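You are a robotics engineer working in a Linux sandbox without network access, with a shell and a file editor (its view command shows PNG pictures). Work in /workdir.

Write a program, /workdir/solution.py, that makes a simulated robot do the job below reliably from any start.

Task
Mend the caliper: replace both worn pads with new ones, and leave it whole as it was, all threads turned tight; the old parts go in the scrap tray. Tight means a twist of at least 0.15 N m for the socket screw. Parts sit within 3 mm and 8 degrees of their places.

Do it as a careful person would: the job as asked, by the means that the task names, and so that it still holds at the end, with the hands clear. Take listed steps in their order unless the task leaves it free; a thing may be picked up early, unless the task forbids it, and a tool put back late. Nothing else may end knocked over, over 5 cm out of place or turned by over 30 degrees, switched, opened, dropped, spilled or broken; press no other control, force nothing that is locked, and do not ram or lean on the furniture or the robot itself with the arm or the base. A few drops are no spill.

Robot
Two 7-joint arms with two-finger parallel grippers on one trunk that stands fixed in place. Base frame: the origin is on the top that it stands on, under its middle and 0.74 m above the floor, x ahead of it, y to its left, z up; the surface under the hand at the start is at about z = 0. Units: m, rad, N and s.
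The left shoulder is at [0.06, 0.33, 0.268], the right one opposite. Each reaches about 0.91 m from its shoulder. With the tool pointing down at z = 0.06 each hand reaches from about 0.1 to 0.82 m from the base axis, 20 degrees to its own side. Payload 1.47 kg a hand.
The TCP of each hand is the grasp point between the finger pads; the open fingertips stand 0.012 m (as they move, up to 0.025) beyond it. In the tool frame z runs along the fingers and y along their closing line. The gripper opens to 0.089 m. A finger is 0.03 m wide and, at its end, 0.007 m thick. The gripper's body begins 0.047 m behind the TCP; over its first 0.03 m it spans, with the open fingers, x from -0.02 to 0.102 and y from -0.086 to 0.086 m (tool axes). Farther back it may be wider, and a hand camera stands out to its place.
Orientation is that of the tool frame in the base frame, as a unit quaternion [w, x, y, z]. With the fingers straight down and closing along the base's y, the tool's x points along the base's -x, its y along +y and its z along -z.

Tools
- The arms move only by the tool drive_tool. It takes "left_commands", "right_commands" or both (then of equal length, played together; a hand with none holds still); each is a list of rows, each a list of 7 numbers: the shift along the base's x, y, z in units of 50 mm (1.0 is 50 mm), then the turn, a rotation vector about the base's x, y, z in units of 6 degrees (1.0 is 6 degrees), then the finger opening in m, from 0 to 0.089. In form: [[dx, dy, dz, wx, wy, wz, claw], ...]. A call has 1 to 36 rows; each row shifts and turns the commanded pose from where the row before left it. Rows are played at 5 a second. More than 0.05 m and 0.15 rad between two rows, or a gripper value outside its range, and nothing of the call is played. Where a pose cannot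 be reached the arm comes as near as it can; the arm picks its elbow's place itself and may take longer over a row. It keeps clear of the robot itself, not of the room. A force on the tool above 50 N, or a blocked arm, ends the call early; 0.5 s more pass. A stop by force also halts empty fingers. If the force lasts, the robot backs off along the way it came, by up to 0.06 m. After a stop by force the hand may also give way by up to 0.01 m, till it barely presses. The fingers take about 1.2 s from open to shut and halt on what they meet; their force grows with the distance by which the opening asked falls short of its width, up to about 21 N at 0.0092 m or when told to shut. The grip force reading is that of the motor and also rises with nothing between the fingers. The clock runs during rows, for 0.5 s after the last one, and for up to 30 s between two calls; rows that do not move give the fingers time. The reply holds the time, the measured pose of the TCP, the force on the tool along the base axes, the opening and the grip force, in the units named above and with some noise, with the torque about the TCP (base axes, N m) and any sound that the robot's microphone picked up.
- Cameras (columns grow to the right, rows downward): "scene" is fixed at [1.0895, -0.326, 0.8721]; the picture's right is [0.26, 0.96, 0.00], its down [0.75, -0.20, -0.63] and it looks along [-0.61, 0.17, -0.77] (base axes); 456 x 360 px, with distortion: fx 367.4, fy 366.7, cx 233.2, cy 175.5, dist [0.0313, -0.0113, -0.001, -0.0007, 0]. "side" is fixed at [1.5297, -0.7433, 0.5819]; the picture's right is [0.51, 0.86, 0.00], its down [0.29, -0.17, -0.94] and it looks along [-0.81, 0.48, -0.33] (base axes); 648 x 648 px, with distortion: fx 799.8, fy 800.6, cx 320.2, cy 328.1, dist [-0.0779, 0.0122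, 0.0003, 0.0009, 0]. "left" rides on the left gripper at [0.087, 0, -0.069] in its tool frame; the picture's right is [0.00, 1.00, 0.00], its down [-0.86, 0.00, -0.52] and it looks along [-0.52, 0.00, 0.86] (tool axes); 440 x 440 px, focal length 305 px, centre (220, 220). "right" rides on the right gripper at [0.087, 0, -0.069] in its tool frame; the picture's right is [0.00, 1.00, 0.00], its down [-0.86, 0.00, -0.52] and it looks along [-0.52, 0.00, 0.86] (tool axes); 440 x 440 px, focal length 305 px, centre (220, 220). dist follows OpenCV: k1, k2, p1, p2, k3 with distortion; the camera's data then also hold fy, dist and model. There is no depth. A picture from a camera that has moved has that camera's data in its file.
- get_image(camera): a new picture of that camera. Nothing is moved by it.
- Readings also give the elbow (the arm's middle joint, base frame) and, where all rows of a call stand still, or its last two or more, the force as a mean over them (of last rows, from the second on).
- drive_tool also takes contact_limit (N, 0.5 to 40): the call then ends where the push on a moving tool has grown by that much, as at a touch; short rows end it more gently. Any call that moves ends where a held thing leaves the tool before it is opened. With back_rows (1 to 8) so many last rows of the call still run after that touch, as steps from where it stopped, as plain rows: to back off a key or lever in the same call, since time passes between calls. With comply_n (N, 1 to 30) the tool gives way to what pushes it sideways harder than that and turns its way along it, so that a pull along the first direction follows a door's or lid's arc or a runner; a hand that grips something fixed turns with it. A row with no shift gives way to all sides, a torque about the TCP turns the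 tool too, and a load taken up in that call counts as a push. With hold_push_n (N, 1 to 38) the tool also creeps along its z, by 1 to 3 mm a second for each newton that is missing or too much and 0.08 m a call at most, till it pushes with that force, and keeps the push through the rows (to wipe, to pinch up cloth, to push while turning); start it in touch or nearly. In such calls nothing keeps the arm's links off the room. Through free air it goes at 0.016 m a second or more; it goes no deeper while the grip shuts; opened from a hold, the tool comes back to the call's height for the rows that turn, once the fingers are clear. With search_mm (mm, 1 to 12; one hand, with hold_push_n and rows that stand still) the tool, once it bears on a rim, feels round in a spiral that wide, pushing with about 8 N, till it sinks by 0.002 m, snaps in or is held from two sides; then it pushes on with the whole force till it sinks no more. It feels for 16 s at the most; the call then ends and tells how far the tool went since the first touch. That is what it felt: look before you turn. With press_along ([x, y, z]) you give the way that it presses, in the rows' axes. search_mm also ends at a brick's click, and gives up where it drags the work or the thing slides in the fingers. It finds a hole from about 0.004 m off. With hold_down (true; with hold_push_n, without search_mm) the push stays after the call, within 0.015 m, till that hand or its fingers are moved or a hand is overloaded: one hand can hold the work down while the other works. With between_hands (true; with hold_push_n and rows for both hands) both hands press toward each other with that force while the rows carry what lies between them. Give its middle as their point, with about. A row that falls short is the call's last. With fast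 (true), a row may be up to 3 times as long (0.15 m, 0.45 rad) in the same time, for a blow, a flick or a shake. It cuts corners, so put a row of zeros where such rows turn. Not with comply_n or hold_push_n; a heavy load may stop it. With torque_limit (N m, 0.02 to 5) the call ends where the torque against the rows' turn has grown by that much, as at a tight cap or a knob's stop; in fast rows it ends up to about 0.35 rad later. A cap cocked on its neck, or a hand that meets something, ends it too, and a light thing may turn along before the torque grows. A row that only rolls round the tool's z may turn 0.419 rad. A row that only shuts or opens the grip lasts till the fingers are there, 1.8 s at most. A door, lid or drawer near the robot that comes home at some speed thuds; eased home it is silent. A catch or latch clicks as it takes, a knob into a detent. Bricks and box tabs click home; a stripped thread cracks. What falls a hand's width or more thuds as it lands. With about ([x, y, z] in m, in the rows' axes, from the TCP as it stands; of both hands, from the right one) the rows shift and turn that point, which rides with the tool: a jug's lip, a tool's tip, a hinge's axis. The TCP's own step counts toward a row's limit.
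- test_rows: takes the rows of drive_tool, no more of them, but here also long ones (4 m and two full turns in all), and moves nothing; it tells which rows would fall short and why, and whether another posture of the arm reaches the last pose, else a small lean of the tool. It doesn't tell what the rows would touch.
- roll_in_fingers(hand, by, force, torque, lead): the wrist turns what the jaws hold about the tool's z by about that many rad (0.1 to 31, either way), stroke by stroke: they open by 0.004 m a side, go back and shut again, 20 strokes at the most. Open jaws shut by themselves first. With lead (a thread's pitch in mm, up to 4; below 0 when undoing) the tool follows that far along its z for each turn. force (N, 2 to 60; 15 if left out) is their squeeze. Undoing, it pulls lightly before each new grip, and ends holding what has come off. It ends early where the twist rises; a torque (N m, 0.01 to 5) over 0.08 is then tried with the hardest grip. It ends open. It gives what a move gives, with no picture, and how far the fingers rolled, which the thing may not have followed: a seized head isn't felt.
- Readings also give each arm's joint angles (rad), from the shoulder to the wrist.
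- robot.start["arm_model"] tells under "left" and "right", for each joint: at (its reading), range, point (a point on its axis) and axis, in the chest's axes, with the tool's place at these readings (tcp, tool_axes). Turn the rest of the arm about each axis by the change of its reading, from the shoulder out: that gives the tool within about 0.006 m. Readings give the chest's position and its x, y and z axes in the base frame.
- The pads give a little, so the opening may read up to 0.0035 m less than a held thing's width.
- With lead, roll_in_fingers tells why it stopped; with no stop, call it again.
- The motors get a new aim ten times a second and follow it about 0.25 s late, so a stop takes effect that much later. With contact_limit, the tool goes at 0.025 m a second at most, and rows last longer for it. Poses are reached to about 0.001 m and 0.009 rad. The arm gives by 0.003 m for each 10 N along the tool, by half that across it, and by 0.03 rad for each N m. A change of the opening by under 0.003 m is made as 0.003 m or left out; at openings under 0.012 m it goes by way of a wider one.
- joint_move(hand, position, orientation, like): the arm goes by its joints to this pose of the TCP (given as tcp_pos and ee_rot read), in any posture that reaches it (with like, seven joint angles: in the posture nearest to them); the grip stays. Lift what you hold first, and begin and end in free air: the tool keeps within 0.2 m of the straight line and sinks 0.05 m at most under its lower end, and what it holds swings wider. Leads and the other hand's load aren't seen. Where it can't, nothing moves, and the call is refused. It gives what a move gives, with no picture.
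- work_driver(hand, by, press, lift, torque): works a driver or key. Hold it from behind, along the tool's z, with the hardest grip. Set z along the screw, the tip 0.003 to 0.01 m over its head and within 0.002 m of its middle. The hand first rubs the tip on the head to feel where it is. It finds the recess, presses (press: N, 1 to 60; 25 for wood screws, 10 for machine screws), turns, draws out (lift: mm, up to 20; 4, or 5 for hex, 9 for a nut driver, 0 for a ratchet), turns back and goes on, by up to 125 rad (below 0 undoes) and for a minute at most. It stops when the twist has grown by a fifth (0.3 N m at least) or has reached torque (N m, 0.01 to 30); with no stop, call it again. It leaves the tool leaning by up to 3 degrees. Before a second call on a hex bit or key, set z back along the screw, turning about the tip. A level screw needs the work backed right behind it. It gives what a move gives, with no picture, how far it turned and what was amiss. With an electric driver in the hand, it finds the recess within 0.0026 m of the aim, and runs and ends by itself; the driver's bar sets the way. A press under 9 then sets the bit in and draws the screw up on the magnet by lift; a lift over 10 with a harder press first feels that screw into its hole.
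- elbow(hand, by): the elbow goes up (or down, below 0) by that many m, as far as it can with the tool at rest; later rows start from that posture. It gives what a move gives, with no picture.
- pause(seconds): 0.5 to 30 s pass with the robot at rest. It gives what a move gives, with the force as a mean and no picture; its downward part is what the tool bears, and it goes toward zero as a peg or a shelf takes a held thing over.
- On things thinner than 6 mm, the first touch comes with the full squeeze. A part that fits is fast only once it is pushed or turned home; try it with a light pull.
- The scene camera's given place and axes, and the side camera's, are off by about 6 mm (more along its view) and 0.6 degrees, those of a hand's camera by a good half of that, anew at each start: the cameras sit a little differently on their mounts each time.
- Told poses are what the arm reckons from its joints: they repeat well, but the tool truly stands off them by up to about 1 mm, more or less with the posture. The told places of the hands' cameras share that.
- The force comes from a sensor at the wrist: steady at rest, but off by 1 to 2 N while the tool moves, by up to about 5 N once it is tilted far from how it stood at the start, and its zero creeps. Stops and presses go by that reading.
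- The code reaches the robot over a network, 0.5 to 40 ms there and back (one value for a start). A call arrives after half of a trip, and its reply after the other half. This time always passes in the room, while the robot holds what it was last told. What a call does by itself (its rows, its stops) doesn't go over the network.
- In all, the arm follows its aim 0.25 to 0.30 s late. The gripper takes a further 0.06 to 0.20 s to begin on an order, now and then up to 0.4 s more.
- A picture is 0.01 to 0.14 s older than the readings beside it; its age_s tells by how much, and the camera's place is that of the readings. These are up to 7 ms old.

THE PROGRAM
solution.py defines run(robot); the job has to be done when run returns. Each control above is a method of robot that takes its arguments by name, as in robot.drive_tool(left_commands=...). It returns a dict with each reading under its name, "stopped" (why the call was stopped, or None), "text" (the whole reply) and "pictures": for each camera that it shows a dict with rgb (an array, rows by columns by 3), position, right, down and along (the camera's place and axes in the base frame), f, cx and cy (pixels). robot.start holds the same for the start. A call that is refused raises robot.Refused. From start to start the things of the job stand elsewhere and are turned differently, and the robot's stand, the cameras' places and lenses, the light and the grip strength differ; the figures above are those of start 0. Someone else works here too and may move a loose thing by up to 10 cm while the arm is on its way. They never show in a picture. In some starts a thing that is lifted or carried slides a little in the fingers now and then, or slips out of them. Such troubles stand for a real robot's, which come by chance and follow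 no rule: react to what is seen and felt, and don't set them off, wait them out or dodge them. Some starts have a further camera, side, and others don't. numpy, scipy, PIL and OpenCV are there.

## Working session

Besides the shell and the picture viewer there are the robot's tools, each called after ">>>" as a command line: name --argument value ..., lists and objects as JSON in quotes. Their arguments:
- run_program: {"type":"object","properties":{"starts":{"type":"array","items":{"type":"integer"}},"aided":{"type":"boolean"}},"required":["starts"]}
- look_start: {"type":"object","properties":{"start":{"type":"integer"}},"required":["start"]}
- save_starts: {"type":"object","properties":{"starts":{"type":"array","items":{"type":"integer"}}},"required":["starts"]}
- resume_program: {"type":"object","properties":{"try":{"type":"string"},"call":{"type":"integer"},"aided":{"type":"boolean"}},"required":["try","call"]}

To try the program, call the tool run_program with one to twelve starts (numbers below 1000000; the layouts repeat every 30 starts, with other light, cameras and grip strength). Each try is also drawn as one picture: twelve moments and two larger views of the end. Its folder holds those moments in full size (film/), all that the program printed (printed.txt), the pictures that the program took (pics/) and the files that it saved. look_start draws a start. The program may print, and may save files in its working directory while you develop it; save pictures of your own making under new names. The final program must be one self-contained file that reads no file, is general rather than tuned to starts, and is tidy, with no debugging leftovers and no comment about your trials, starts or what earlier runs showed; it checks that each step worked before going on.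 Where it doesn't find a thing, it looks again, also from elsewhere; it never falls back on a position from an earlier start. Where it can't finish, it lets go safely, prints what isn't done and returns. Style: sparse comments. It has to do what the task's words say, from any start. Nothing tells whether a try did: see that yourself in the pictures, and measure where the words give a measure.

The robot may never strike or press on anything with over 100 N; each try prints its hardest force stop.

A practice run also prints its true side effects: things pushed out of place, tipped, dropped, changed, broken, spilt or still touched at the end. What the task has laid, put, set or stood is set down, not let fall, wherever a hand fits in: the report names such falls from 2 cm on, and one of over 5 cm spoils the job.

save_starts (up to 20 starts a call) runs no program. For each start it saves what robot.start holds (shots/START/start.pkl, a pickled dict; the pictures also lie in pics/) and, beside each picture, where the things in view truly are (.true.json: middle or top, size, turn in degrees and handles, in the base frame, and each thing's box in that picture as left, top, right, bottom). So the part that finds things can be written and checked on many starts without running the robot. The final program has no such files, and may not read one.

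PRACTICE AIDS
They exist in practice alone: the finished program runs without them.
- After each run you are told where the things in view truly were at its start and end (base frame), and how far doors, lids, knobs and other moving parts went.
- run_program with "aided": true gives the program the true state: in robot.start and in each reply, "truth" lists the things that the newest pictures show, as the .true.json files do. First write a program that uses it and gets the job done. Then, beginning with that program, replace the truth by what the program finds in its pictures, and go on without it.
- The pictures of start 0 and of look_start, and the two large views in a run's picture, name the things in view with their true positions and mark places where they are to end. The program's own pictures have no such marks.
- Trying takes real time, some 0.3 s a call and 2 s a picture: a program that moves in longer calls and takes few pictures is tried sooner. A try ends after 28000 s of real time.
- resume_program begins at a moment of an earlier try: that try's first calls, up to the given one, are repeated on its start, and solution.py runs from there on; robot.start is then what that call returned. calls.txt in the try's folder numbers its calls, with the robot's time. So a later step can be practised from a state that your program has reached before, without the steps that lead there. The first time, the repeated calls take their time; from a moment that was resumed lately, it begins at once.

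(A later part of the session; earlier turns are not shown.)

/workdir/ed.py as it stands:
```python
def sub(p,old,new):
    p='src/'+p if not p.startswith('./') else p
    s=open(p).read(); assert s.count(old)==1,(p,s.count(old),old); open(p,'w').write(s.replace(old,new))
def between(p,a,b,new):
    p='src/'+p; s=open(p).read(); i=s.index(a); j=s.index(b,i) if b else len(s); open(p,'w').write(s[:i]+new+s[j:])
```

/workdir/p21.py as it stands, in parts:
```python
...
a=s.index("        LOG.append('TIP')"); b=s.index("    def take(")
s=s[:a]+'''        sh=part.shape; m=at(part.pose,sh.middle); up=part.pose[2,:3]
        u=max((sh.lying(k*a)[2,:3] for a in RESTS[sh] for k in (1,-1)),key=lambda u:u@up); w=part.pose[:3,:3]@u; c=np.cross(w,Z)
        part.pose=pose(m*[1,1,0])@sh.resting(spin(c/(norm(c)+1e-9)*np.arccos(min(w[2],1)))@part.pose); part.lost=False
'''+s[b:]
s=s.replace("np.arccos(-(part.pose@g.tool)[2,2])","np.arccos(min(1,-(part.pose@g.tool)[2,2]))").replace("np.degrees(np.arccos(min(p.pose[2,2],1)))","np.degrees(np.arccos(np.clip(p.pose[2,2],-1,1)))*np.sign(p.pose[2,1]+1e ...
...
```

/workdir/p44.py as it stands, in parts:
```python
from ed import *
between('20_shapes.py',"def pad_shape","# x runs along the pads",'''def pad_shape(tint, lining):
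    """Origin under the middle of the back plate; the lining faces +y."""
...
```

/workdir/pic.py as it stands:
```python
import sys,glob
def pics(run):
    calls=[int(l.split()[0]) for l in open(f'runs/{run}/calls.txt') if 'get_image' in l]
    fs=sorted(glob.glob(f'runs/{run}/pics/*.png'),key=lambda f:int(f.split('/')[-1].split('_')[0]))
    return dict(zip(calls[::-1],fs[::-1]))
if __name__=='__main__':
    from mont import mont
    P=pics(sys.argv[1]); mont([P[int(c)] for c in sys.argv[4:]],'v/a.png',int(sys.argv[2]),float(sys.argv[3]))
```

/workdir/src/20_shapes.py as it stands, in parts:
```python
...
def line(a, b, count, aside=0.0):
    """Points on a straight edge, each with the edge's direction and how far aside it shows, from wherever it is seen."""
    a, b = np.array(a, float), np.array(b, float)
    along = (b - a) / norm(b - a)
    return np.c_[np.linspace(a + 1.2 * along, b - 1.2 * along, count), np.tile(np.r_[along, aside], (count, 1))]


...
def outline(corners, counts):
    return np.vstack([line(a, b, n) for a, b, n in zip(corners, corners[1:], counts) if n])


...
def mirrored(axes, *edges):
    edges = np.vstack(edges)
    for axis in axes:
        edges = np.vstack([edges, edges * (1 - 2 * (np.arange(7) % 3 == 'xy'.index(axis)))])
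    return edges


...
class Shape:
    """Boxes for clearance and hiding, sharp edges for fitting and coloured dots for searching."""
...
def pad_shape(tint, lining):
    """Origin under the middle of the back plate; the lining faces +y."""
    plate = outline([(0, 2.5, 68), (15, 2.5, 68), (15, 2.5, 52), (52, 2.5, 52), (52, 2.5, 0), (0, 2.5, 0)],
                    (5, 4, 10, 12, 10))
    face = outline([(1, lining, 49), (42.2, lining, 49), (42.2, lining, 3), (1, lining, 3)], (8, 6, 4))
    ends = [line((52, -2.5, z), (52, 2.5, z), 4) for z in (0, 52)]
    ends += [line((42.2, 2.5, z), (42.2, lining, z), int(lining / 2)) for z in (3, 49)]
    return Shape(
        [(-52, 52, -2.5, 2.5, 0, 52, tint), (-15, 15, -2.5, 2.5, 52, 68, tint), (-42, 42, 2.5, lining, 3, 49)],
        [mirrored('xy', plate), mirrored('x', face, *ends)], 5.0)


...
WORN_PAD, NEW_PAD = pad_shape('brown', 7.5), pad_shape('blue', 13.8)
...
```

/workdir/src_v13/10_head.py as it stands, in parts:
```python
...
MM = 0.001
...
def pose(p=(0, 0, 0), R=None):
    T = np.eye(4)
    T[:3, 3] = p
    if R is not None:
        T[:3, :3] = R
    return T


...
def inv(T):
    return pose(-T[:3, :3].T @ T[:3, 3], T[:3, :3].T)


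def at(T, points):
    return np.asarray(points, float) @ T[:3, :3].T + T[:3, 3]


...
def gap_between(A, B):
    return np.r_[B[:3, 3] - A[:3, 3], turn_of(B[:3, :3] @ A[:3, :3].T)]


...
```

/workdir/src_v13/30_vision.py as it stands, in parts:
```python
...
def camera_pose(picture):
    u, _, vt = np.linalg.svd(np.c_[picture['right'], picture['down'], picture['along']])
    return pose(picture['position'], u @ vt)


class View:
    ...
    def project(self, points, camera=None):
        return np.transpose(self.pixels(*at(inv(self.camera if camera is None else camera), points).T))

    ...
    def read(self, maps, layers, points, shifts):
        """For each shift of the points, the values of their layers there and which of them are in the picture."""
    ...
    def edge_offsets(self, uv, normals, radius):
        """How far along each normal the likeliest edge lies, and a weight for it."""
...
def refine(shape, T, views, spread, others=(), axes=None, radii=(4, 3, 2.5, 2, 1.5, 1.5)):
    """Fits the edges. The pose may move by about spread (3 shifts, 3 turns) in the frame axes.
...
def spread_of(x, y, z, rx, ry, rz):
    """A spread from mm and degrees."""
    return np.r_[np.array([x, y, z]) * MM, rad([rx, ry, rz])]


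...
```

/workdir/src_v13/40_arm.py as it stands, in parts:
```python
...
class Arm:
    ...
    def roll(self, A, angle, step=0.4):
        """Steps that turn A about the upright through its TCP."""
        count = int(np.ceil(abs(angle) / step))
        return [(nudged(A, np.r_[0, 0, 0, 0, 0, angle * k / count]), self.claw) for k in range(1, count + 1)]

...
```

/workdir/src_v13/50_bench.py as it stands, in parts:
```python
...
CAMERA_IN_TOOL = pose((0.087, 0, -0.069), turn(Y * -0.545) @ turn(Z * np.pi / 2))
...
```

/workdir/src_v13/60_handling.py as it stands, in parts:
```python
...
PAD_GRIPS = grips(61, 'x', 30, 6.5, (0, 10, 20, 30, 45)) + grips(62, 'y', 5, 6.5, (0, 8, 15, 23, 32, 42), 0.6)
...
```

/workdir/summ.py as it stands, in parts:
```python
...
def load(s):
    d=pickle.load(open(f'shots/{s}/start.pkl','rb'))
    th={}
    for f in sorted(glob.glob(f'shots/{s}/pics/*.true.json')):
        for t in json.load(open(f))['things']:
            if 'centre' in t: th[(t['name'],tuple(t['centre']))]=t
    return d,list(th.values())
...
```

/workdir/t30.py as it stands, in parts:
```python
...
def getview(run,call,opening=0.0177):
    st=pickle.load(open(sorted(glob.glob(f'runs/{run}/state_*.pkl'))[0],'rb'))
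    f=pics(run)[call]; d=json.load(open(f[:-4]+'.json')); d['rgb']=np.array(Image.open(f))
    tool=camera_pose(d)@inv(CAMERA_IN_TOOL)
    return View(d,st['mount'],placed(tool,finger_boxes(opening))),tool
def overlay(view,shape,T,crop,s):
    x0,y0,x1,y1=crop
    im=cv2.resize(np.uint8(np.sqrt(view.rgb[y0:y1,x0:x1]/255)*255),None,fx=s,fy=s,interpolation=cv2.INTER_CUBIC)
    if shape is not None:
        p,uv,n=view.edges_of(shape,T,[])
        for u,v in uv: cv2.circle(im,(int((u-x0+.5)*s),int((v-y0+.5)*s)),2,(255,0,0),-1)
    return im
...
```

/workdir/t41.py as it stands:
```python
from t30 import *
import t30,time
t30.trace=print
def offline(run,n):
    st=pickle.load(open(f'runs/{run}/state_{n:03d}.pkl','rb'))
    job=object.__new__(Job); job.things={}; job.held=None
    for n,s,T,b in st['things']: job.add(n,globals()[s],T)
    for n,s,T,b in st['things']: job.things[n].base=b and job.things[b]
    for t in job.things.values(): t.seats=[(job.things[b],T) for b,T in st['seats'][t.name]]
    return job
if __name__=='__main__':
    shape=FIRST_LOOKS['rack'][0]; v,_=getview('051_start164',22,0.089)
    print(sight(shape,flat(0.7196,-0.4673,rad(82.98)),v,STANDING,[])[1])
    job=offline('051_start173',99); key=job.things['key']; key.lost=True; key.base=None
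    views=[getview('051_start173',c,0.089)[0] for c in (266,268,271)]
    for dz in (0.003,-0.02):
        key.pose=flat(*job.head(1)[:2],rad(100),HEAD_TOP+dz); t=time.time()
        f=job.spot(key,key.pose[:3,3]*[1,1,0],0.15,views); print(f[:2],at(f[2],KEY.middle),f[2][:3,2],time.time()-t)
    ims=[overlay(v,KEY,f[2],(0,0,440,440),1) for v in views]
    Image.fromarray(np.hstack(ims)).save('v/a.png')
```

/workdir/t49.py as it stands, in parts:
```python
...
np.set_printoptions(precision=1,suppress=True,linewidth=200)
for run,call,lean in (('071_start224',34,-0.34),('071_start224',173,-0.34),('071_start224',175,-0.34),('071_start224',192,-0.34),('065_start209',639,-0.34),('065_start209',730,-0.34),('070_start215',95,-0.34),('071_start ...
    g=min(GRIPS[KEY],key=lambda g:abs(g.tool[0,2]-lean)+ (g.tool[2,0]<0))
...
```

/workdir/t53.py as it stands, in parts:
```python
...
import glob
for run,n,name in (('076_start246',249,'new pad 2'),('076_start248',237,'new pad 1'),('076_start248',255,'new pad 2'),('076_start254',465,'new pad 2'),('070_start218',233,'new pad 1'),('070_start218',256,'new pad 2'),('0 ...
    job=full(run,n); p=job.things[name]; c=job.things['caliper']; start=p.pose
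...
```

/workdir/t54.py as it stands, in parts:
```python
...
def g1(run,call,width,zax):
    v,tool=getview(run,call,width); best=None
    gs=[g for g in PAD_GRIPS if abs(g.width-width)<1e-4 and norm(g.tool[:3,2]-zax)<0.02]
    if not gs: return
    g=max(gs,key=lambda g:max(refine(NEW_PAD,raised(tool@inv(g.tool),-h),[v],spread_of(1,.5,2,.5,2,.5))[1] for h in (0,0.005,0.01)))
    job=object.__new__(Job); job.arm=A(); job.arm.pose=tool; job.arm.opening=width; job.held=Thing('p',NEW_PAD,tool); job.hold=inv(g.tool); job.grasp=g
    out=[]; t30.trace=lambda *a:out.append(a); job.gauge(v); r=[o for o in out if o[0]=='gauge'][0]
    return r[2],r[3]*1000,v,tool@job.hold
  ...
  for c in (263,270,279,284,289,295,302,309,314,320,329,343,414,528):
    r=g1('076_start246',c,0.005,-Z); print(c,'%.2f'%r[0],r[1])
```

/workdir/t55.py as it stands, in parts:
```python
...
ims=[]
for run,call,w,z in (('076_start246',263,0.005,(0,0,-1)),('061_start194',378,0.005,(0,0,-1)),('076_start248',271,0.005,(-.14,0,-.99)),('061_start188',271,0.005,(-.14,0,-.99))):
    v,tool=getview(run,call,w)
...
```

View /workdir/v/a.png

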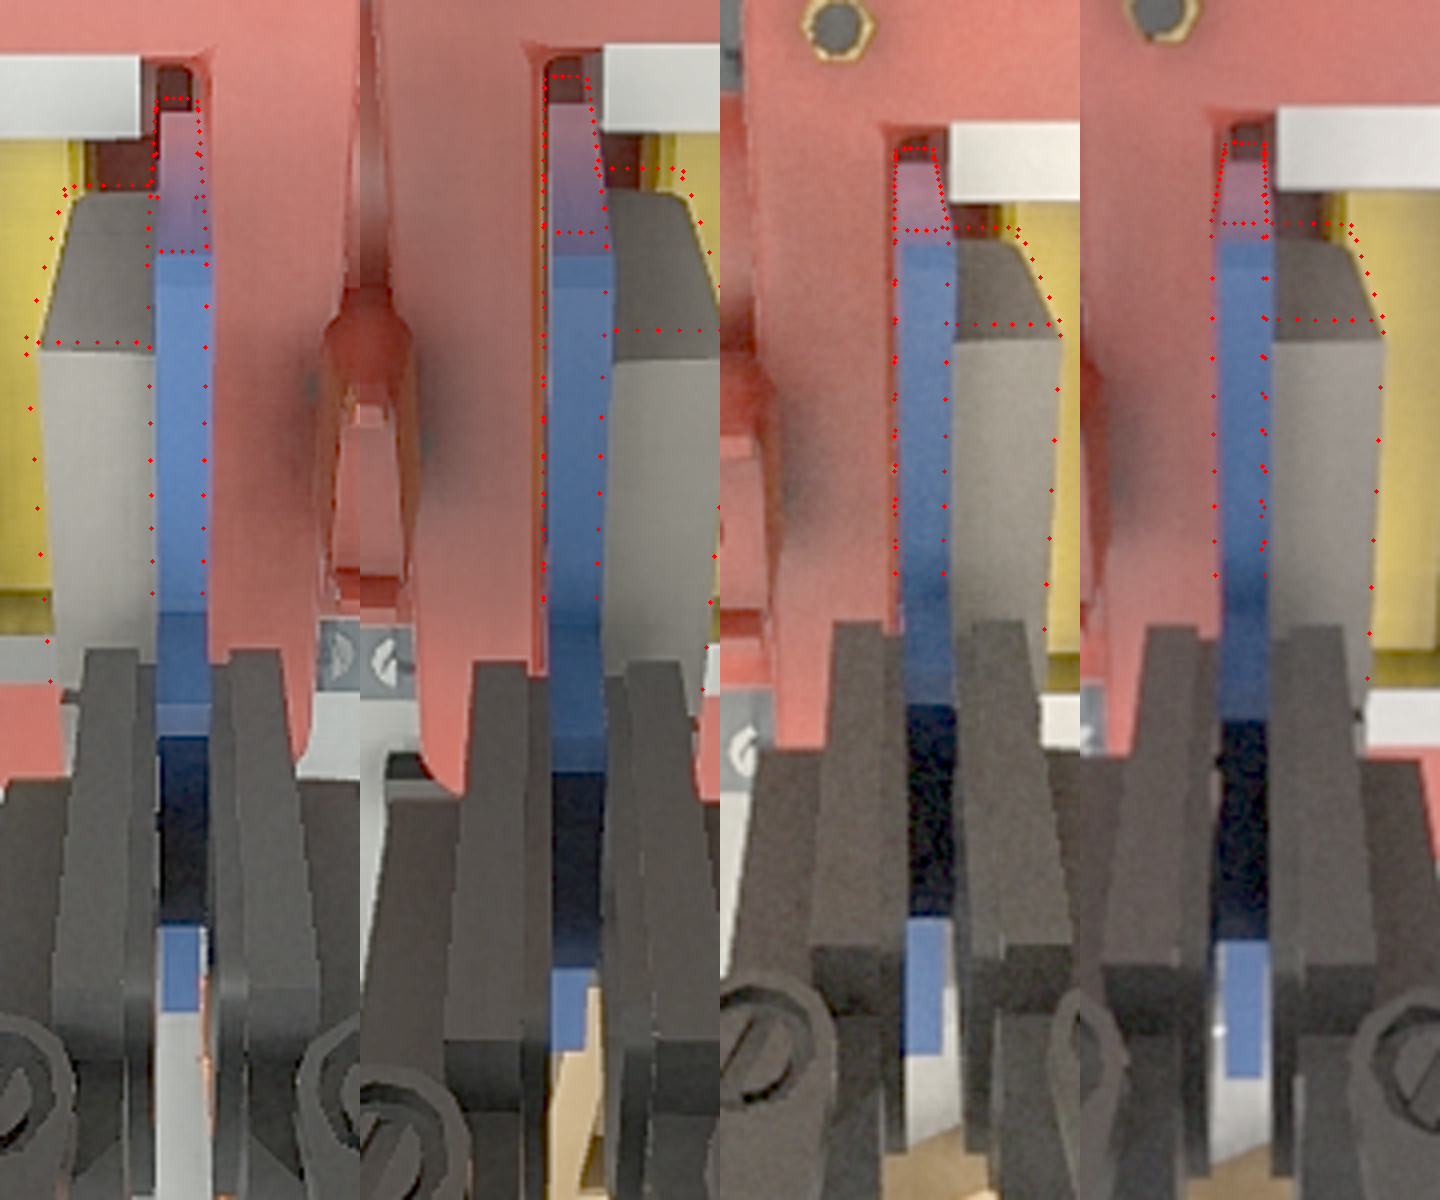

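```bash
cd /workdir && python3 - <<'E'
from ed import *
sub('20_shapes.py',"ends = [line((52, -2.5, z), (52, 2.5, z), 4) for z in (0, 52)]","ends = [line((52, -2.5, z), (52, 2.5, z), 4) for z in (3, 49)]")
E
cat > t56.py <<'E'
from t54 import *
# per-picture rows of the cross edges, then joint fit of dims
cases=[('076_start246',263,(0,0,-1)),('061_start194',378,(0,0,-1)),('076_start248',271,(-.14,0,-.99)),('061_start188',271,(-.14,0,-.99)),('061_start188',250,(-.26,0,-.97)),('065_start209',544,(0,0,-1)),('076_start248',250,(-.26,0,-.97)),('076_start254',481,(0,0,-1)),('070_start218',250,(-.26,0,-.97))]
ims=[]
for run,call,z in cases:
    s,ch,v,T=g1(run,call,0.005,np.array(z)); 
    T,s=refine(NEW_PAD,T,[v],spread_of(2,.5,1.5,.5,1,.5),axes=T@pose(Z*0.062))
    out=[]
    for x,y,zz in ((52,0,3),(52,0,49),(49,0,52),(42.2,8,3),(42.2,8,49),(15,0,52),(15,0,68),(-52,0,49)):
        uv=v.project(at(T,np.array([[x,y+d,zz] for d in (-.7,0,.7)])*MM)); o,w=v.edge_offsets(uv,np.tile([0,1.],(3,1)),3); out.append(np.median(o) if w.max()>0 else np.nan)
    print(run,call,'%.2f'%s,ch,np.array(out)); ims.append(overlay(v,NEW_PAD,T,(175,100,265,400),3))
Image.fromarray(np.hstack(ims[:6])).save('v/a.png')
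E
python3 t56.py
```

```text
076_start246 263 0.90 [  1.4  -0.1  -2.9  -7.1  15.2 -11.2] [-0.3  0.1 -3.1  0.2 -0.2  1.9 -1.6  nan]
061_start194 378 0.92 [ 2.5  0.5 -1.3  1.4 13.2 -1.6] [ 2.2  nan  nan  0.3  nan  nan -0.4  0.4]
076_start248 271 0.83 [ 1.6  0.4 -0.7 -4.4  6.8  6. ] [ 0.9  nan  nan  0.4 -2.3  0.5 -2.6  0.3]
061_start188 271 0.84 [ -5.4   1.3  -5.   15.2 141.2  -0.1] [ 1.4  nan  nan  nan  nan  0.3  1.7 -0.1]
061_start188 250 0.82 [-2.1  1.2 -2.6 15.8 65.7 -3. ] [ 0.9 -0.4 -0.5  nan  0.4  2.   0.5  0.2]
065_start209 544 0.86 [ 2.   0.5 -1.5 -3.6 15.3  3. ] [-0.4  0.1 -3.   0.1 -0.3 -1.  -2.7 -0.2]
076_start248 250 0.87 [ 2.2  0.3  1.8 -0.3  3.7 -1.1] [ 0.2  1.9  2.2 -0.4 -0.1  0.1  0.   0.3]
076_start254 481 0.79 [ 3.1  1.1 -3.5  8.  13.4  7.2] [ nan  nan  nan  nan  nan  nan -1.5 -0. ]
070_start218 250 0.76 [-1.4  0.8 -0.4 15.4 20.  -6.9] [ 1.3  nan  nan  nan  0.4 -0.4 -1.1  nan]
```

```bash
cd /workdir && grep -H 'hunt new pad\|hunt worn pad' runs/0[4-7]*/log.txt | cut -c1-200 | grep -E '\], \[-?0\.0[0-9]?, -?0\.0[0-9]?, 1\.0\], \[' | head -20
```

```text
runs/063_start191/log.txt:[440 841s] hunt new pad 2 0.3618 0.3608 None [0.2118 0.0403 0.022 ] [[-0.24, 0.97, -0.0], [0.0, 0.0, 1.0], [0.97, 0.24, -0.0]]
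runs/063_start191/log.txt:[502 984s] hunt new pad 2 0.5155 0.4774 None [0.2121 0.0403 0.0229] [[-0.21, 0.98, 0.0], [-0.0, -0.0, 1.0], [0.98, 0.21, 0.0]]
runs/063_start191/log.txt:[564 1118s] hunt new pad 2 0.5142 0.4856 None [0.2122 0.0404 0.0227] [[-0.21, 0.98, 0.0], [-0.0, -0.0, 1.0], [0.98, 0.21, 0.0]]
runs/067_start210/log.txt:[687 1372s] hunt worn pad 2 0.7206 0.3906 None [0.3163 0.0503 0.0097] [[-0.98, 0.19, 0.0], [0.0, -0.0, 1.0], [0.19, 0.98, 0.0]]
runs/067_start210/log.txt:[763 1526s] hunt worn pad 2 0.6795 0.3983 None [0.3158 0.051  0.0092] [[-0.98, 0.2, 0.0], [0.0, -0.0, 1.0], [0.2, 0.98, 0.0]]
runs/067_start210/log.txt:[1078 2135s] hunt worn pad 2 0.2191 0.1567 None [ 0.8526 -0.2181  0.0049] [[-0.71, 0.71, 0.0], [0.0, -0.0, 1.0], [0.71, 0.71, -0.0]]
runs/067_start210/log.txt:[1176 2339s] hunt worn pad 2 0.6195 0.3025 None [0.3153 0.0523 0.0087] [[-0.99, 0.16, -0.0], [-0.0, 0.0, 1.0], [0.16, 0.99, -0.0]]
```

```bash
cd /workdir && cat > t57.py <<'E'
# multi-view fit of the new pad's dims, from views of pads standing in rack / caliper / hand
from t41 import *
import t30,re,sys
from scipy.optimize import least_squares
np.set_printoptions(precision=2,suppress=True,linewidth=200)
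t30.trace=lambda *a:None
ims=[]
for run,call in (('076_start238',286),('076_start242',262),('076_start249',239),('076_start299',464)):
    v,tool=getview(run,call,0.03)
    gs=[g for g in PAD_GRIPS if g.width>0.02 and g.cost<0.01]
    for g in gs:
        T,s=refine(NEW_PAD,tool@inv(g.tool),[v],spread_of(1,1,2,2,.5,.5))
        if s<0.6: continue
        faces=T[:3,1]@(v.camera[:3,3]-T[:3,3])>0
        print(run,s,faces)
        y=13.8 if faces else -2.5
        xs,zs=np.meshgrid(np.arange(-60,60,0.2),np.arange(72,-6,-0.2))
        uv=v.project(at(T,np.c_[xs.ravel(),0*xs.ravel()+y,zs.ravel()]*MM)).astype(np.float32).reshape(*xs.shape,2)
        im=cv2.remap(np.uint8(np.sqrt(v.rgb/255)*255),uv[...,0],uv[...,1],cv2.INTER_CUBIC)
        for x in (-52,-42,42,52): im[::6,int((x+60)/.2)]=(255,0,0)
        for z in (0,3,49,52): im[int((72-z)/.2),::6]=(255,0,0)
        ims.append(im)
Image.fromarray(np.vstack([np.hstack(ims[:2]),np.hstack(ims[2:4])])).save('v/a.png')
E
python3 t57.py
```

```text
076_start238 0.696 True
076_start242 0.7326732673267327 False
076_start249 0.6732673267326733 FalseTraceback (most recent call last):
  File "/workdir/t57.py", line 23, in <module>
    Image.fromarray(np.vstack([np.hstack(ims[:2]),np.hstack(ims[2:4])])).save('v/a.png')
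                    ~~~~~~~~~^^^^^^^^^^^^^^^^^^^^^^^^^^^^^^^^^^^^^^^^^^
    return _nx.concatenate(arrs, 0, dtype=dtype, casting=casting)
           ~~~~~~~~~~~~~~~^^^^^^^^^^^^^^^^^^^^^^^^^^^^^^^^^^^^^^^
ValueError: all the input array dimensions except for the concatenation axis must match exactly, but along dimension 1, the array at index 0 has size 1200 and the array at index 1 has size 600
```

View /workdir/v/a.png

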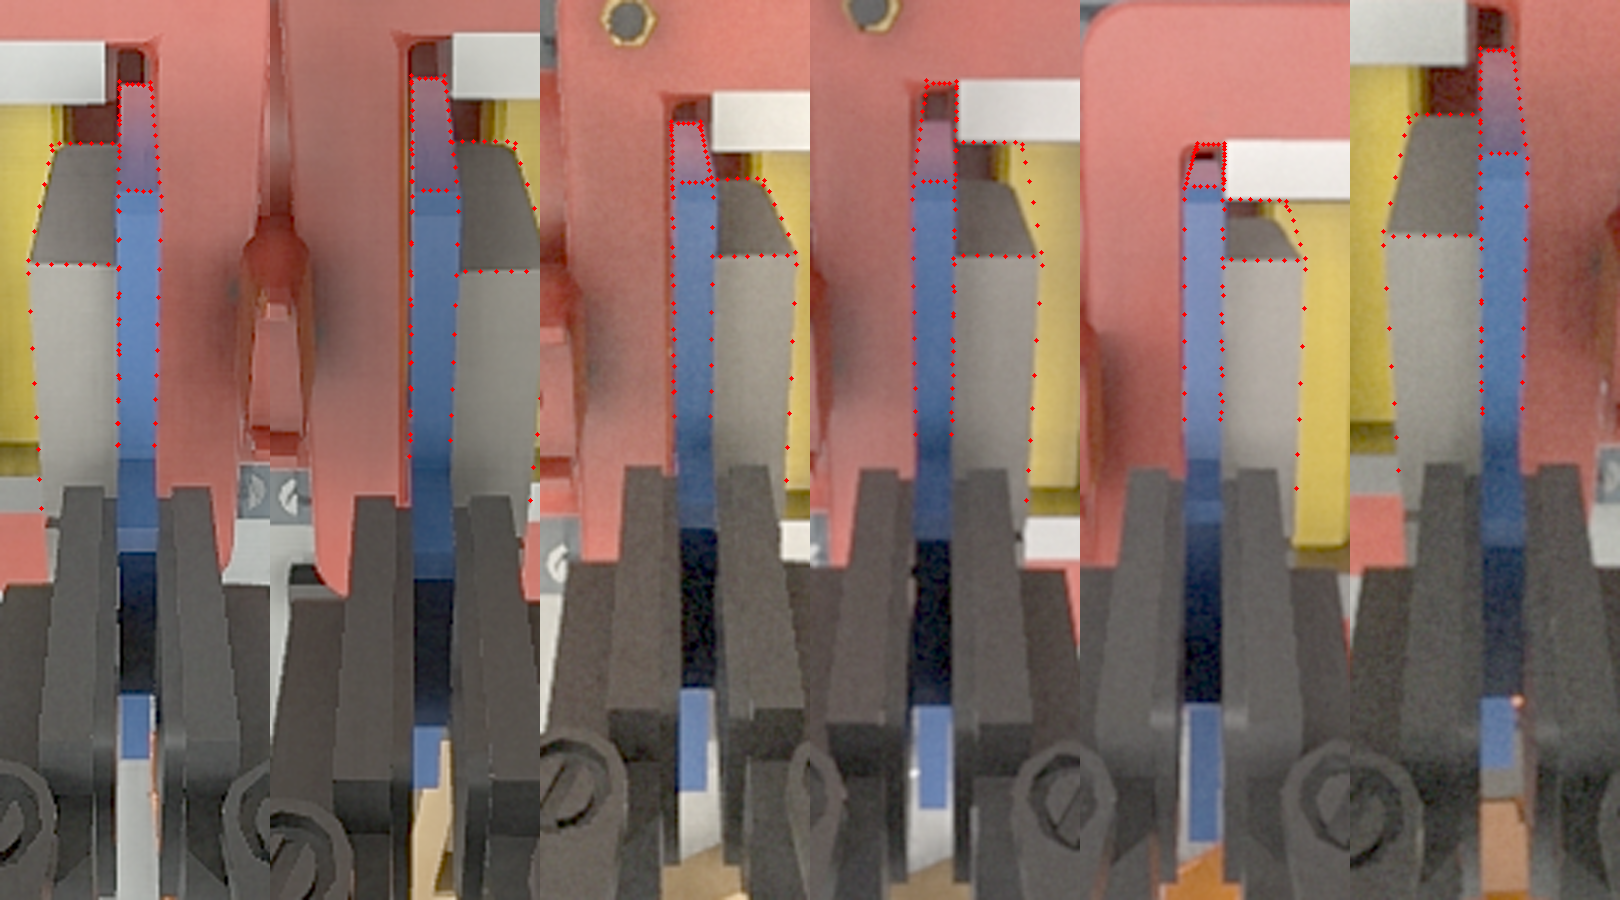

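```bash
cd /workdir && cat > t57.py <<'E'
from t41 import *
import t30,re,sys
np.set_printoptions(precision=2,suppress=True,linewidth=200)
t30.trace=lambda *a:None
acc={True:[],False:[]}
for f in sorted(glob.glob('runs/07[056]*/log.txt')):
    L=open(f).read().split('\n'); cur=None
    for l in L:
        if 'take new pad' in l: cur=l
        elif cur and 'gauge new' in l:
            ok=cur.split()[6]=='0.03' and '-1.]' in cur; cur=None
            if not ok: continue
            try: v,tool=getview(f.split('/')[1],int(l.split()[0][1:]),0.03)
            except KeyError: continue
            T,s=max((refine(NEW_PAD,tool@inv(g.tool),[v],spread_of(1,1,2,2,.5,.5)) for g in PAD_GRIPS if g.width>0.02 and g.cost<0.01),key=lambda f:f[1])
            if s<0.6: continue
            faces=bool(T[:3,1]@(v.camera[:3,3]-T[:3,3])>0)
            xs,zs=np.meshgrid(np.arange(-60,60,0.2),np.arange(72,-6,-0.2)); ims=[]
            for y in ((13.8,2.5) if faces else (-2.5,13.8)):
                uv=v.project(at(T,np.c_[xs.ravel(),0*xs.ravel()+y,zs.ravel()]*MM)).astype(np.float32).reshape(*xs.shape,2)
                ims.append(cv2.remap(np.uint8(np.sqrt(v.rgb/255)*255),uv[...,0],uv[...,1],cv2.INTER_CUBIC))
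            acc[faces].append(ims)
rows=[]
for k in acc:
    print(k,len(acc[k])); m=np.uint8(np.median(acc[k],0))
    for im in m:
        for x in (-52,-42,42,52): im[::6,int((x+60)/.2)]=(255,0,0)
        for z in (0,3,49,52): im[int((72-z)/.2),::6]=(255,0,0)
    rows.append(np.hstack(m))
Image.fromarray(np.vstack(rows)).save('v/a.png')
E
python3 t57.py
```

```text
True 24
False 14
```

View /workdir/v/a.png

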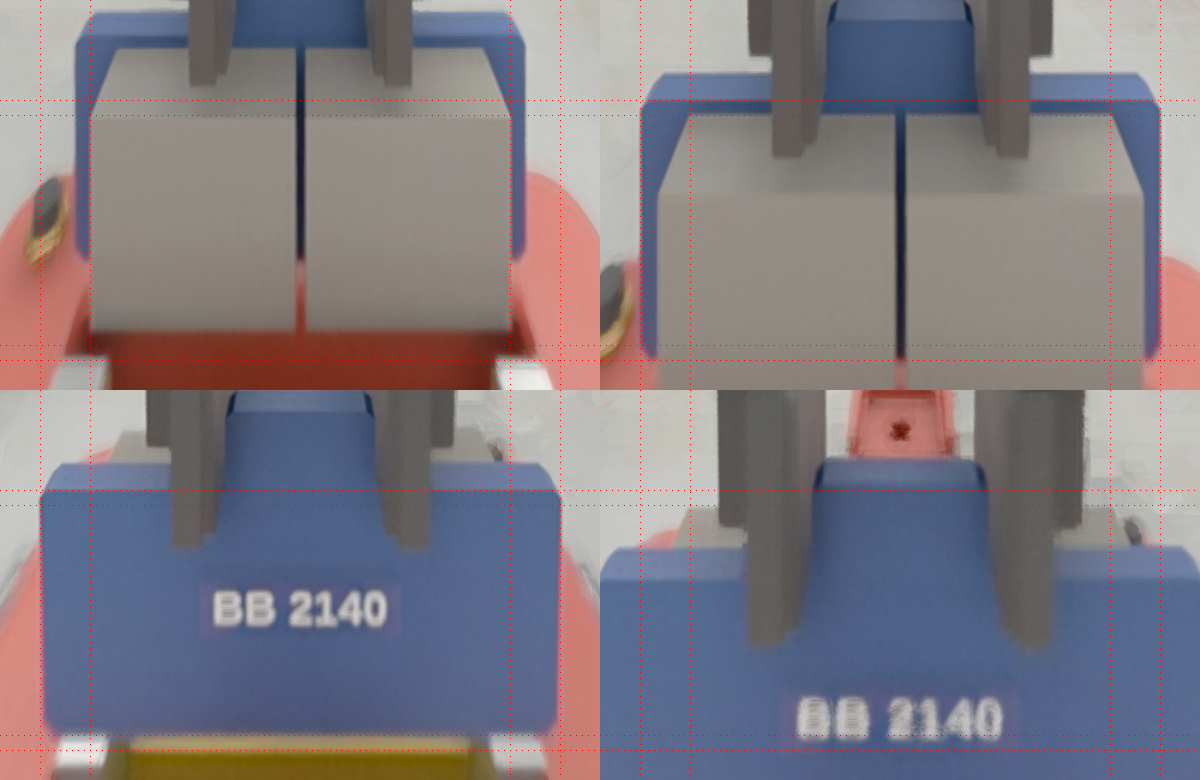

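```bash
cd /workdir && python3 - <<'E'
from ed import *
between('20_shapes.py',"def pad_shape","# x runs along the pads",'''def pad_shape(tint, lining):
    """Origin under the middle of the back plate; the lining faces +y."""
    plate = outline([(0, 2.5, 68), (15, 2.5, 68), (15, 2.5, 52), (52, 2.5, 52), (52, 2.5, 0), (0, 2.5, 0)],
                    (5, 4, 10, 12, 10))
    face = outline([(1, lining, 49), (42, lining, 49), (42, lining, 6), (1, lining, 6)], (8, 6, 4))
    ends = [line((52, -2.5, z), (52, 2.5, z), 4) for z in (2, 50)]
    ends += [line((42, 2.5, z), (42, lining, z), int(lining / 2)) for z in (6, 49)]
    return Shape(
        [(-52, 52, -2.5, 2.5, 0, 52, tint), (-15, 15, -2.5, 2.5, 52, 68, tint), (-42, 42, 2.5, lining, 6, 49)],
        [mirrored('xy', plate), mirrored('x', face, *ends)], 5.0)


''')
E
sed -i 's/(52,0,3),(52,0,49),(49,0,52),(42.2,8,3),(42.2,8,49),(15,0,52),(15,0,68),(-52,0,49)/(52,0,2),(52,0,50),(50,0,52),(42,8,6),(42,8,49),(15,0,52),(15,0,66),(-52,0,50)/' t56.py; python3 t54.py 076 | cut -c1-150;  python3 t56.py
```

```text
061_start188 [250 0.005 0.82 [   9.3    1.1    1.5   13.4 -115.3    0.1] | was 0.7467 [-0.8 0.7 -0.5 15. 8.7 -4.2] -0.0012
061_start188 [271 0.005 0.78 [ -5.1   1.3  -4.3  16.4 130.   -2.3] | was 0.7821 [-0. 0.3 -1.5 5.4 0. 4.7] -0.0032
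061_start194 [378 0.005 0.88 [ 2.7  0.5 -1.1  1.2  5.9 -1.4] | was 0.85 [ 0.7 -0.2 -0.5 0.2 -9.6 1.4] -0.0003
065_start209 [544 0.005 0.73 [ 1.4  0.5  2.1 -5.2  0.8  5.8] | was 0.8101 [ 1.2 0.2 0.5 -4.2 -13.6 2.8] -0.0011
070_start218 [250 0.005 0.76 [ -2.7   1.1  -5.3  16.9 106.5  -1.1] | was 0.7808 [-1.4 0.8 0.1 16. 17.7 -3. ] -0.0013
070_start218 [269 0.005 0.83 [  2.5  -0.7  -5.3 -15.2   9.   -7.8] | was 0.8052 [ 2.5 -0.4 -3.7 -2.3 -0.9 5.2] 0.0399
075_start254 [474 0.005 0.80 [ 3.2  0.7 -8.9  3.7  9.5  3.4] | was 0.8043 [ -1.9 0.4 -10.7 8.3 58.5 4.2] 0.0371
075_start284 [537 0.005 0.79 [ 4.2  0.9 -3.7  6.5 10.5  6.9] | was 0.8025 [ 2.9 0.4 -3.5 7.8 6. 5.1] 0.0402
076_start238 [270 0.03 0.80 [ 0.4 -1.  -3.5  2.  33.1 -0.1] | was 0.8105 [-1.1 -0.5 -4. 0.7 36.1 -2.6] -0.0008
076_start238 [286 0.03 0.80 [ 1.4 -1.2  0.8 -3.8 -7.2 -2.1] | was 0.7818 [ 0.6 -0.3 0.5 -2. -12.2 -1.6] -0.0006
076_start241 [272 0.03 0.77 [  1.5   0.1   0.7  -1.  -16.   -0.7] | was 0.7931 [ 1.2 -0.4 0.2 -1.7 -21.4 -3. 0.0004
076_start241 [290 0.03 0.72 [ 0.3  0.1  0.4 -1.7  0.  -3.6] | was 0.7982 [ 0. -0.3 0.9 1.7 -30.7 0. 0.0004
076_start242 [244 0.03 0.80 [ 1.  -0.7  1.3 -2.3 -7.7 -3.2] | was 0.7387 [-0.3 -0.2 0.3 -1.7 -5.9 -2. -0.0009
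076_start242 [262 0.03 0.85 [  2.3  -0.9   0.8  -5.8 -16.1  -0.5] | was 0.8043 [ 0.7 -0.5 0.8 -5.2 -11.8 -1. -0.0009
076_start243 [240 0.03 0.81 [ 1.8  0.3  1.2 -0.6  1.   2.3] | was 0.7849 [ 0.2 -0.2 0.3 -1.5 1.1 1. -0.0009
076_start243 [262 0.03 0.80 [  0.6   0.2   0.3  -1.8 -15.5   4.8] | was 0.7748 [ 0.1 -0.3 1.8 1.9 -42.3 7. 0.001
076_start244 [253 0.03 0.78 [  2.4  -1.    0.6   2.1 -13.5  -0.1] | was 0.7872 [ 0.5 -0.2 0.4 -0.4 -11.5 -2. -0.0006
076_start244 [271 0.03 0.81 [  1.6  -0.9   0.7  -0.5 -19.5  -4.3] | was 0.7568 [ 0.1 0.1 -0.2 2.9 -10.7 -2. 0.0003
076_start246 [242 0.03 0.76 [ 1.5  0.2 -1.7 -4.1  7.2  1.4] | was 0.7303 [ 1. -0.3 -1. -4.1 0.8 -1. 0.0007
076_start246 [263 0.005 0.83 [  1.7  -0.2  -3.   -7.5   7.7 -11.5] | was 0.8765 [ 2.6 -0.3 -0.1 -8.1 -42.8 -10.6] 0.0428
076_start246 [554 0.03 0.85 [ 2.7 -0.1 -4.6 -8.7  2.3 -7. ] | was 0.7685 [ 1.7 -0.6 -4.7 -3.6 -6.6 -4. 0.0012
076_start247 [240 0.03 0.77 [ 1.6 -0.4  1.4  1.7 -5.7  0.5] | was 0.7742 [-0.3 0.3 0.1 1.7 -2.7 3. -0.0008
076_start247 [258 0.03 0.81 [  2.1  -0.5   0.6  -2.  -16.3  -2.1] | was 0.7615 [ 0.5 0.3 0. 2.5 -15.9 1. -0.0002
076_start248 [250 0.005 0.87 [ 2.2  0.4  0.4 -1.2  4.4  0.5] | was 0.8356 [ 0.7 0.2 1.1 0.8 -7. -2.7] -0.0012
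076_start248 [271 0.005 0.81 [ 1.4  0.4  0.1 -2.7  3.4  6. ] | was 0.8182 [-0. -0.5 -0.1 -4.8 1.3 4.5] -0.001
076_start249 [239 0.03 0.83 [  2.2   0.3   0.1  -0.2 -20.2   1.3] | was 0.8495 [ 1.4 0. -0.1 -3.1 -19.6 -3. -0.0008
076_start249 [260 0.03 0.80 [  1.4   0.3   1.2   1.7 -10.8  -0.4] | was 0.7429 [ 1.3 -0.1 1.5 -0.4 -20.5 -0. -0.0003
076_start250 [244 0.03 0.78 [ 1.7  0.5 -0.1  4.  -8.5  0.8] | was 0.8152 [-0.1 0.1 0.6 1.3 -0.6 -0. -0.0013
076_start250 [265 0.03 0.79 [ 1.4  0.6  0.7  4.2 -6.5  2.9] | was 0.7788 [ 0.9 0.2 -0. 2.2 -14.3 -0. -0.0003
076_start254 [456 0.03 0.74 [  1.6   0.4   0.7  -3.  -14.7  -1.5] | was 0.766 [ 0.4 -0. 0.9 -0.6 -14. -0.9] -0.0012
076_start254 [481 0.005 0.77 [ 3.2  1.1 -3.1  7.8  5.9  7.4] | was 0.7529 [ 0.7 0.5 -2.4 7.8 -9.7 4.8] -0.003
076_start254 [496 0.03 0.79 [ 0.2  0.4  2.1  0.6 -8.2  4.5] | was 0.7477 [-1. -0. 2.8 -0.6 -4.4 3.1] -0.0006
076_start299 [447 0.03 0.77 [  2.6   0.7   0.4   1.2 -20.4   1.2] | was 0.7368 [ 1.2 0.6 0. 3.9 -18.4 2. -0.0002
076_start299 [464 0.03 0.75 [  1.    0.5   0.5  -0.3 -11.6   6.2] | was 0.7931 [ 0.9 -0.3 -0.1 -3.9 -15.8 1. 0.0001
263 0.83 [  1.7  -0.2  -3.   -7.5   7.7 -11.5]
270 0.89 [  1.5  -0.4  -3.3 -11.7  11.4 -11. ]
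279 0.83 [ 0.8  0.9 -1.2  5.   9.  -2.1]
284 0.78 [-0.2 -0.2  0.3 -8.  17.3 -8.9]
289 0.82 [-0.6 -0.   0.3 -6.2 23.2 -8.9]
295 0.84 [-0.6  0.8 -1.3  4.1 35.9 -2.3]
302 0.81 [-1.3 -0.1  0.5 -7.7 34.  -9. ]
309 0.84 [-1.4  1.1 -1.   8.  47.5 -1. ]
314 0.85 [ -4.   -0.4  -2.2 -12.2 103.3 -10.7]
320 0.66 [ -3.8  -0.4   0.4 -10.9  52.4  -9.9]
329 0.79 [ -5.3  -0.1  -1.9  -4.6 129.1 -14.3]
343 0.78 [ -8.1  -0.4  -2.5 -12.6 188.5 -11.4]
414 0.81 [ -7.9   0.7  -4.8   3.8 217.3  -0.1]
528 0.86 [  4.2  -0.4  -2.9  -8.6   6.6 -13.3]
076_start246 263 0.85 [  1.7  -0.2  -3.   -7.5   7.7 -11.5] [ 0.1 -0.1  0.4 -2.3  0.   2.3  2.7  nan]
061_start194 378 0.88 [ 2.7  0.5 -1.1  1.2  5.9 -1.4] [ 2.8  nan  3.3  0.7  nan  nan -1.2  0.1]
076_start248 271 0.80 [ 1.4  0.4  0.1 -2.7  3.4  6. ] [ 1.6  2.3  2.  -0.5 -2.3  0.5  1.   0.3]
061_start188 271 0.81 [ -5.1   1.3  -4.3  16.4 130.   -2.3] [ 0.7  nan  nan  nan  nan -0.6 -0.4 -0.2]
061_start188 250 0.80 [   9.3    1.1    1.5   13.4 -115.3    0.1] [-1.4  nan  nan  nan  nan -1.6  nan -0.1]
065_start209 544 0.73 [ 1.4  0.5  2.1 -5.2  0.8  5.8] [ 1.2  0.9 -0.2 -0.7  1.4 -0.2 -0.2 -0.1]
076_start248 250 0.87 [ 2.2  0.4  0.4 -1.2  4.4  0.5] [-1.   1.7  1.8  1.4  1.4 -0.7  0.1  0.3]
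076_start254 481 0.77 [ 3.2  1.1 -3.1  7.8  5.9  7.4] [ nan  nan  nan  nan  nan  nan  0.5 -0.3]
070_start218 250 0.79 [ -2.7   1.1  -5.3  16.9 106.5  -1.1] [-0.4 -0.3 -0.6 -0.8  2.  -0.5  0.4  0.2]
```

```bash
cd /workdir && cat > /tmp/c.py <<'E'
from t30 import *
for f in sorted(glob.glob('shots/*/start.pkl'))[:3]:
    s=pickle.load(open(f,'rb'))
    T=pose(s['right_tcp_pos'],Rotation.from_quat(np.roll(s['right_ee_rot'],-1)).as_matrix())
    C=inv(T)@camera_pose(s['pictures']['right']); print(gap_between(CAMERA_IN_TOOL,C)*1000)
E
cp /tmp/c.py c_tmp.py; python3 c_tmp.py; rm c_tmp.py
```

```text
[ 1.1        -0.4         0.          0.26917499 -0.16968721  0.38917989]
[ 1.06222268 -0.46222268  0.02267555 -2.42240127  3.30371588  1.18722722]
[ 1.30000000e+00 -3.00000000e-01  5.55111512e-14 -1.41780751e+00
  2.24191768e-01 -1.10211386e+00]
```

```bash
cd /workdir && sed -i 's/tool=camera_pose(d)@inv(CAMERA_IN_TOOL)/tool=camera_pose(d)@inv(pose((0.00115,-0.0004,0))@CAMERA_IN_TOOL)/' t30.py && python3 t54.py | cut -c1-150;  python3 t56.py >/dev/null
```

```text
061_start188 [250 0.005 0.78 [-0.   0.7 -0.7 14.9  2.3 -3.3] | was 0.7467 [-0.8 0.7 -0.5 15. 8.7 -4.2] -0.0012
061_start188 [271 0.005 0.80 [ -6.2   0.9  -4.6  16.  131.   -1.5] | was 0.7821 [-0. 0.3 -1.5 5.4 0. 4.7] -0.0032
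061_start194 [378 0.005 0.80 [ 0.8  0.1  1.2  2.  -0.  -1.5] | was 0.85 [ 0.7 -0.2 -0.5 0.2 -9.6 1.4] -0.0003
065_start209 [544 0.005 0.81 [ 0.5  0.2  0.9 -2.8  0.8  3.8] | was 0.8101 [ 1.2 0.2 0.5 -4.2 -13.6 2.8] -0.0011
070_start218 [250 0.005 0.80 [   9.     0.5    2.2   16.1 -143.6   -1.2] | was 0.7808 [-1.4 0.8 0.1 16. 17.7 -3. ] -0.0013
070_start218 [269 0.005 0.86 [  0.9  -1.1  -0.9 -13.   -5.6  -9. ] | was 0.8052 [ 2.5 -0.4 -3.7 -2.3 -0.9 5.2] 0.0399
075_start254 [474 0.005 0.81 [ 2.1  0.3 -9.1  3.7 10.3  3.3] | was 0.8043 [ -1.9 0.4 -10.7 8.3 58.5 4.2] 0.0371
075_start284 [537 0.005 0.79 [ 3.   0.5 -3.4  7.   9.4  6.1] | was 0.8025 [ 2.9 0.4 -3.5 7.8 6. 5.1] 0.0402
076_start246 [263 0.005 0.78 [ 0.2 -0.3 -1.4 -5.   2.2 -6.8] | was 0.8765 [ 2.6 -0.3 -0.1 -8.1 -42.8 -10.6] 0.0428
076_start248 [250 0.005 0.86 [ 1.1 -0.   1.5 -0.3 -0.5 -0.2] | was 0.8356 [ 0.7 0.2 1.1 0.8 -7. -2.7] -0.0012
076_start248 [271 0.005 0.81 [ 0.2 -0.   0.4 -2.8  2.   5.2] | was 0.8182 [-0. -0.5 -0.1 -4.8 1.3 4.5] -0.001
076_start254 [481 0.005 0.76 [ 2.   0.7 -2.8  7.7  4.6  5.6] | was 0.7529 [ 0.7 0.5 -2.4 7.8 -9.7 4.8] -0.003
263 0.78 [ 0.2 -0.3 -1.4 -5.   2.2 -6.8]
270 0.89 [  0.3  -0.8  -2.8 -11.5   8.7  -9.8]
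279 0.86 [-0.3  0.5 -1.2  5.   8.6 -1.7]
284 0.79 [-1.2 -0.4 -1.  -7.3 23.4 -6.4]
289 0.80 [-1.5 -0.4 -1.1 -6.1 29.7 -7.6]
295 0.83 [-1.8  0.4 -0.7  3.9 31.8 -1.3]
302 0.86 [-2.3 -0.5 -0.9 -8.2 40.6 -7.8]
309 0.86 [-2.5  0.7 -0.6  7.5 43.9 -1.1]
314 0.83 [ -5.2  -0.8  -1.2 -12.2  99.5 -10.1]
320 0.82 [ -5.8  -0.7  -1.3 -11.8 111.7  -9.2]
329 0.79 [ -6.7   0.5  -0.7   5.1 124.2  -0.8]
343 0.79 [ -9.4  -0.8  -1.3 -12.8 182.6 -10.1]
414 0.82 [ -8.8   0.2  -5.6   3.7 220.   -1.9]
528 0.85 [  3.   -0.7  -2.8  -8.8   6.1 -12.1]
```

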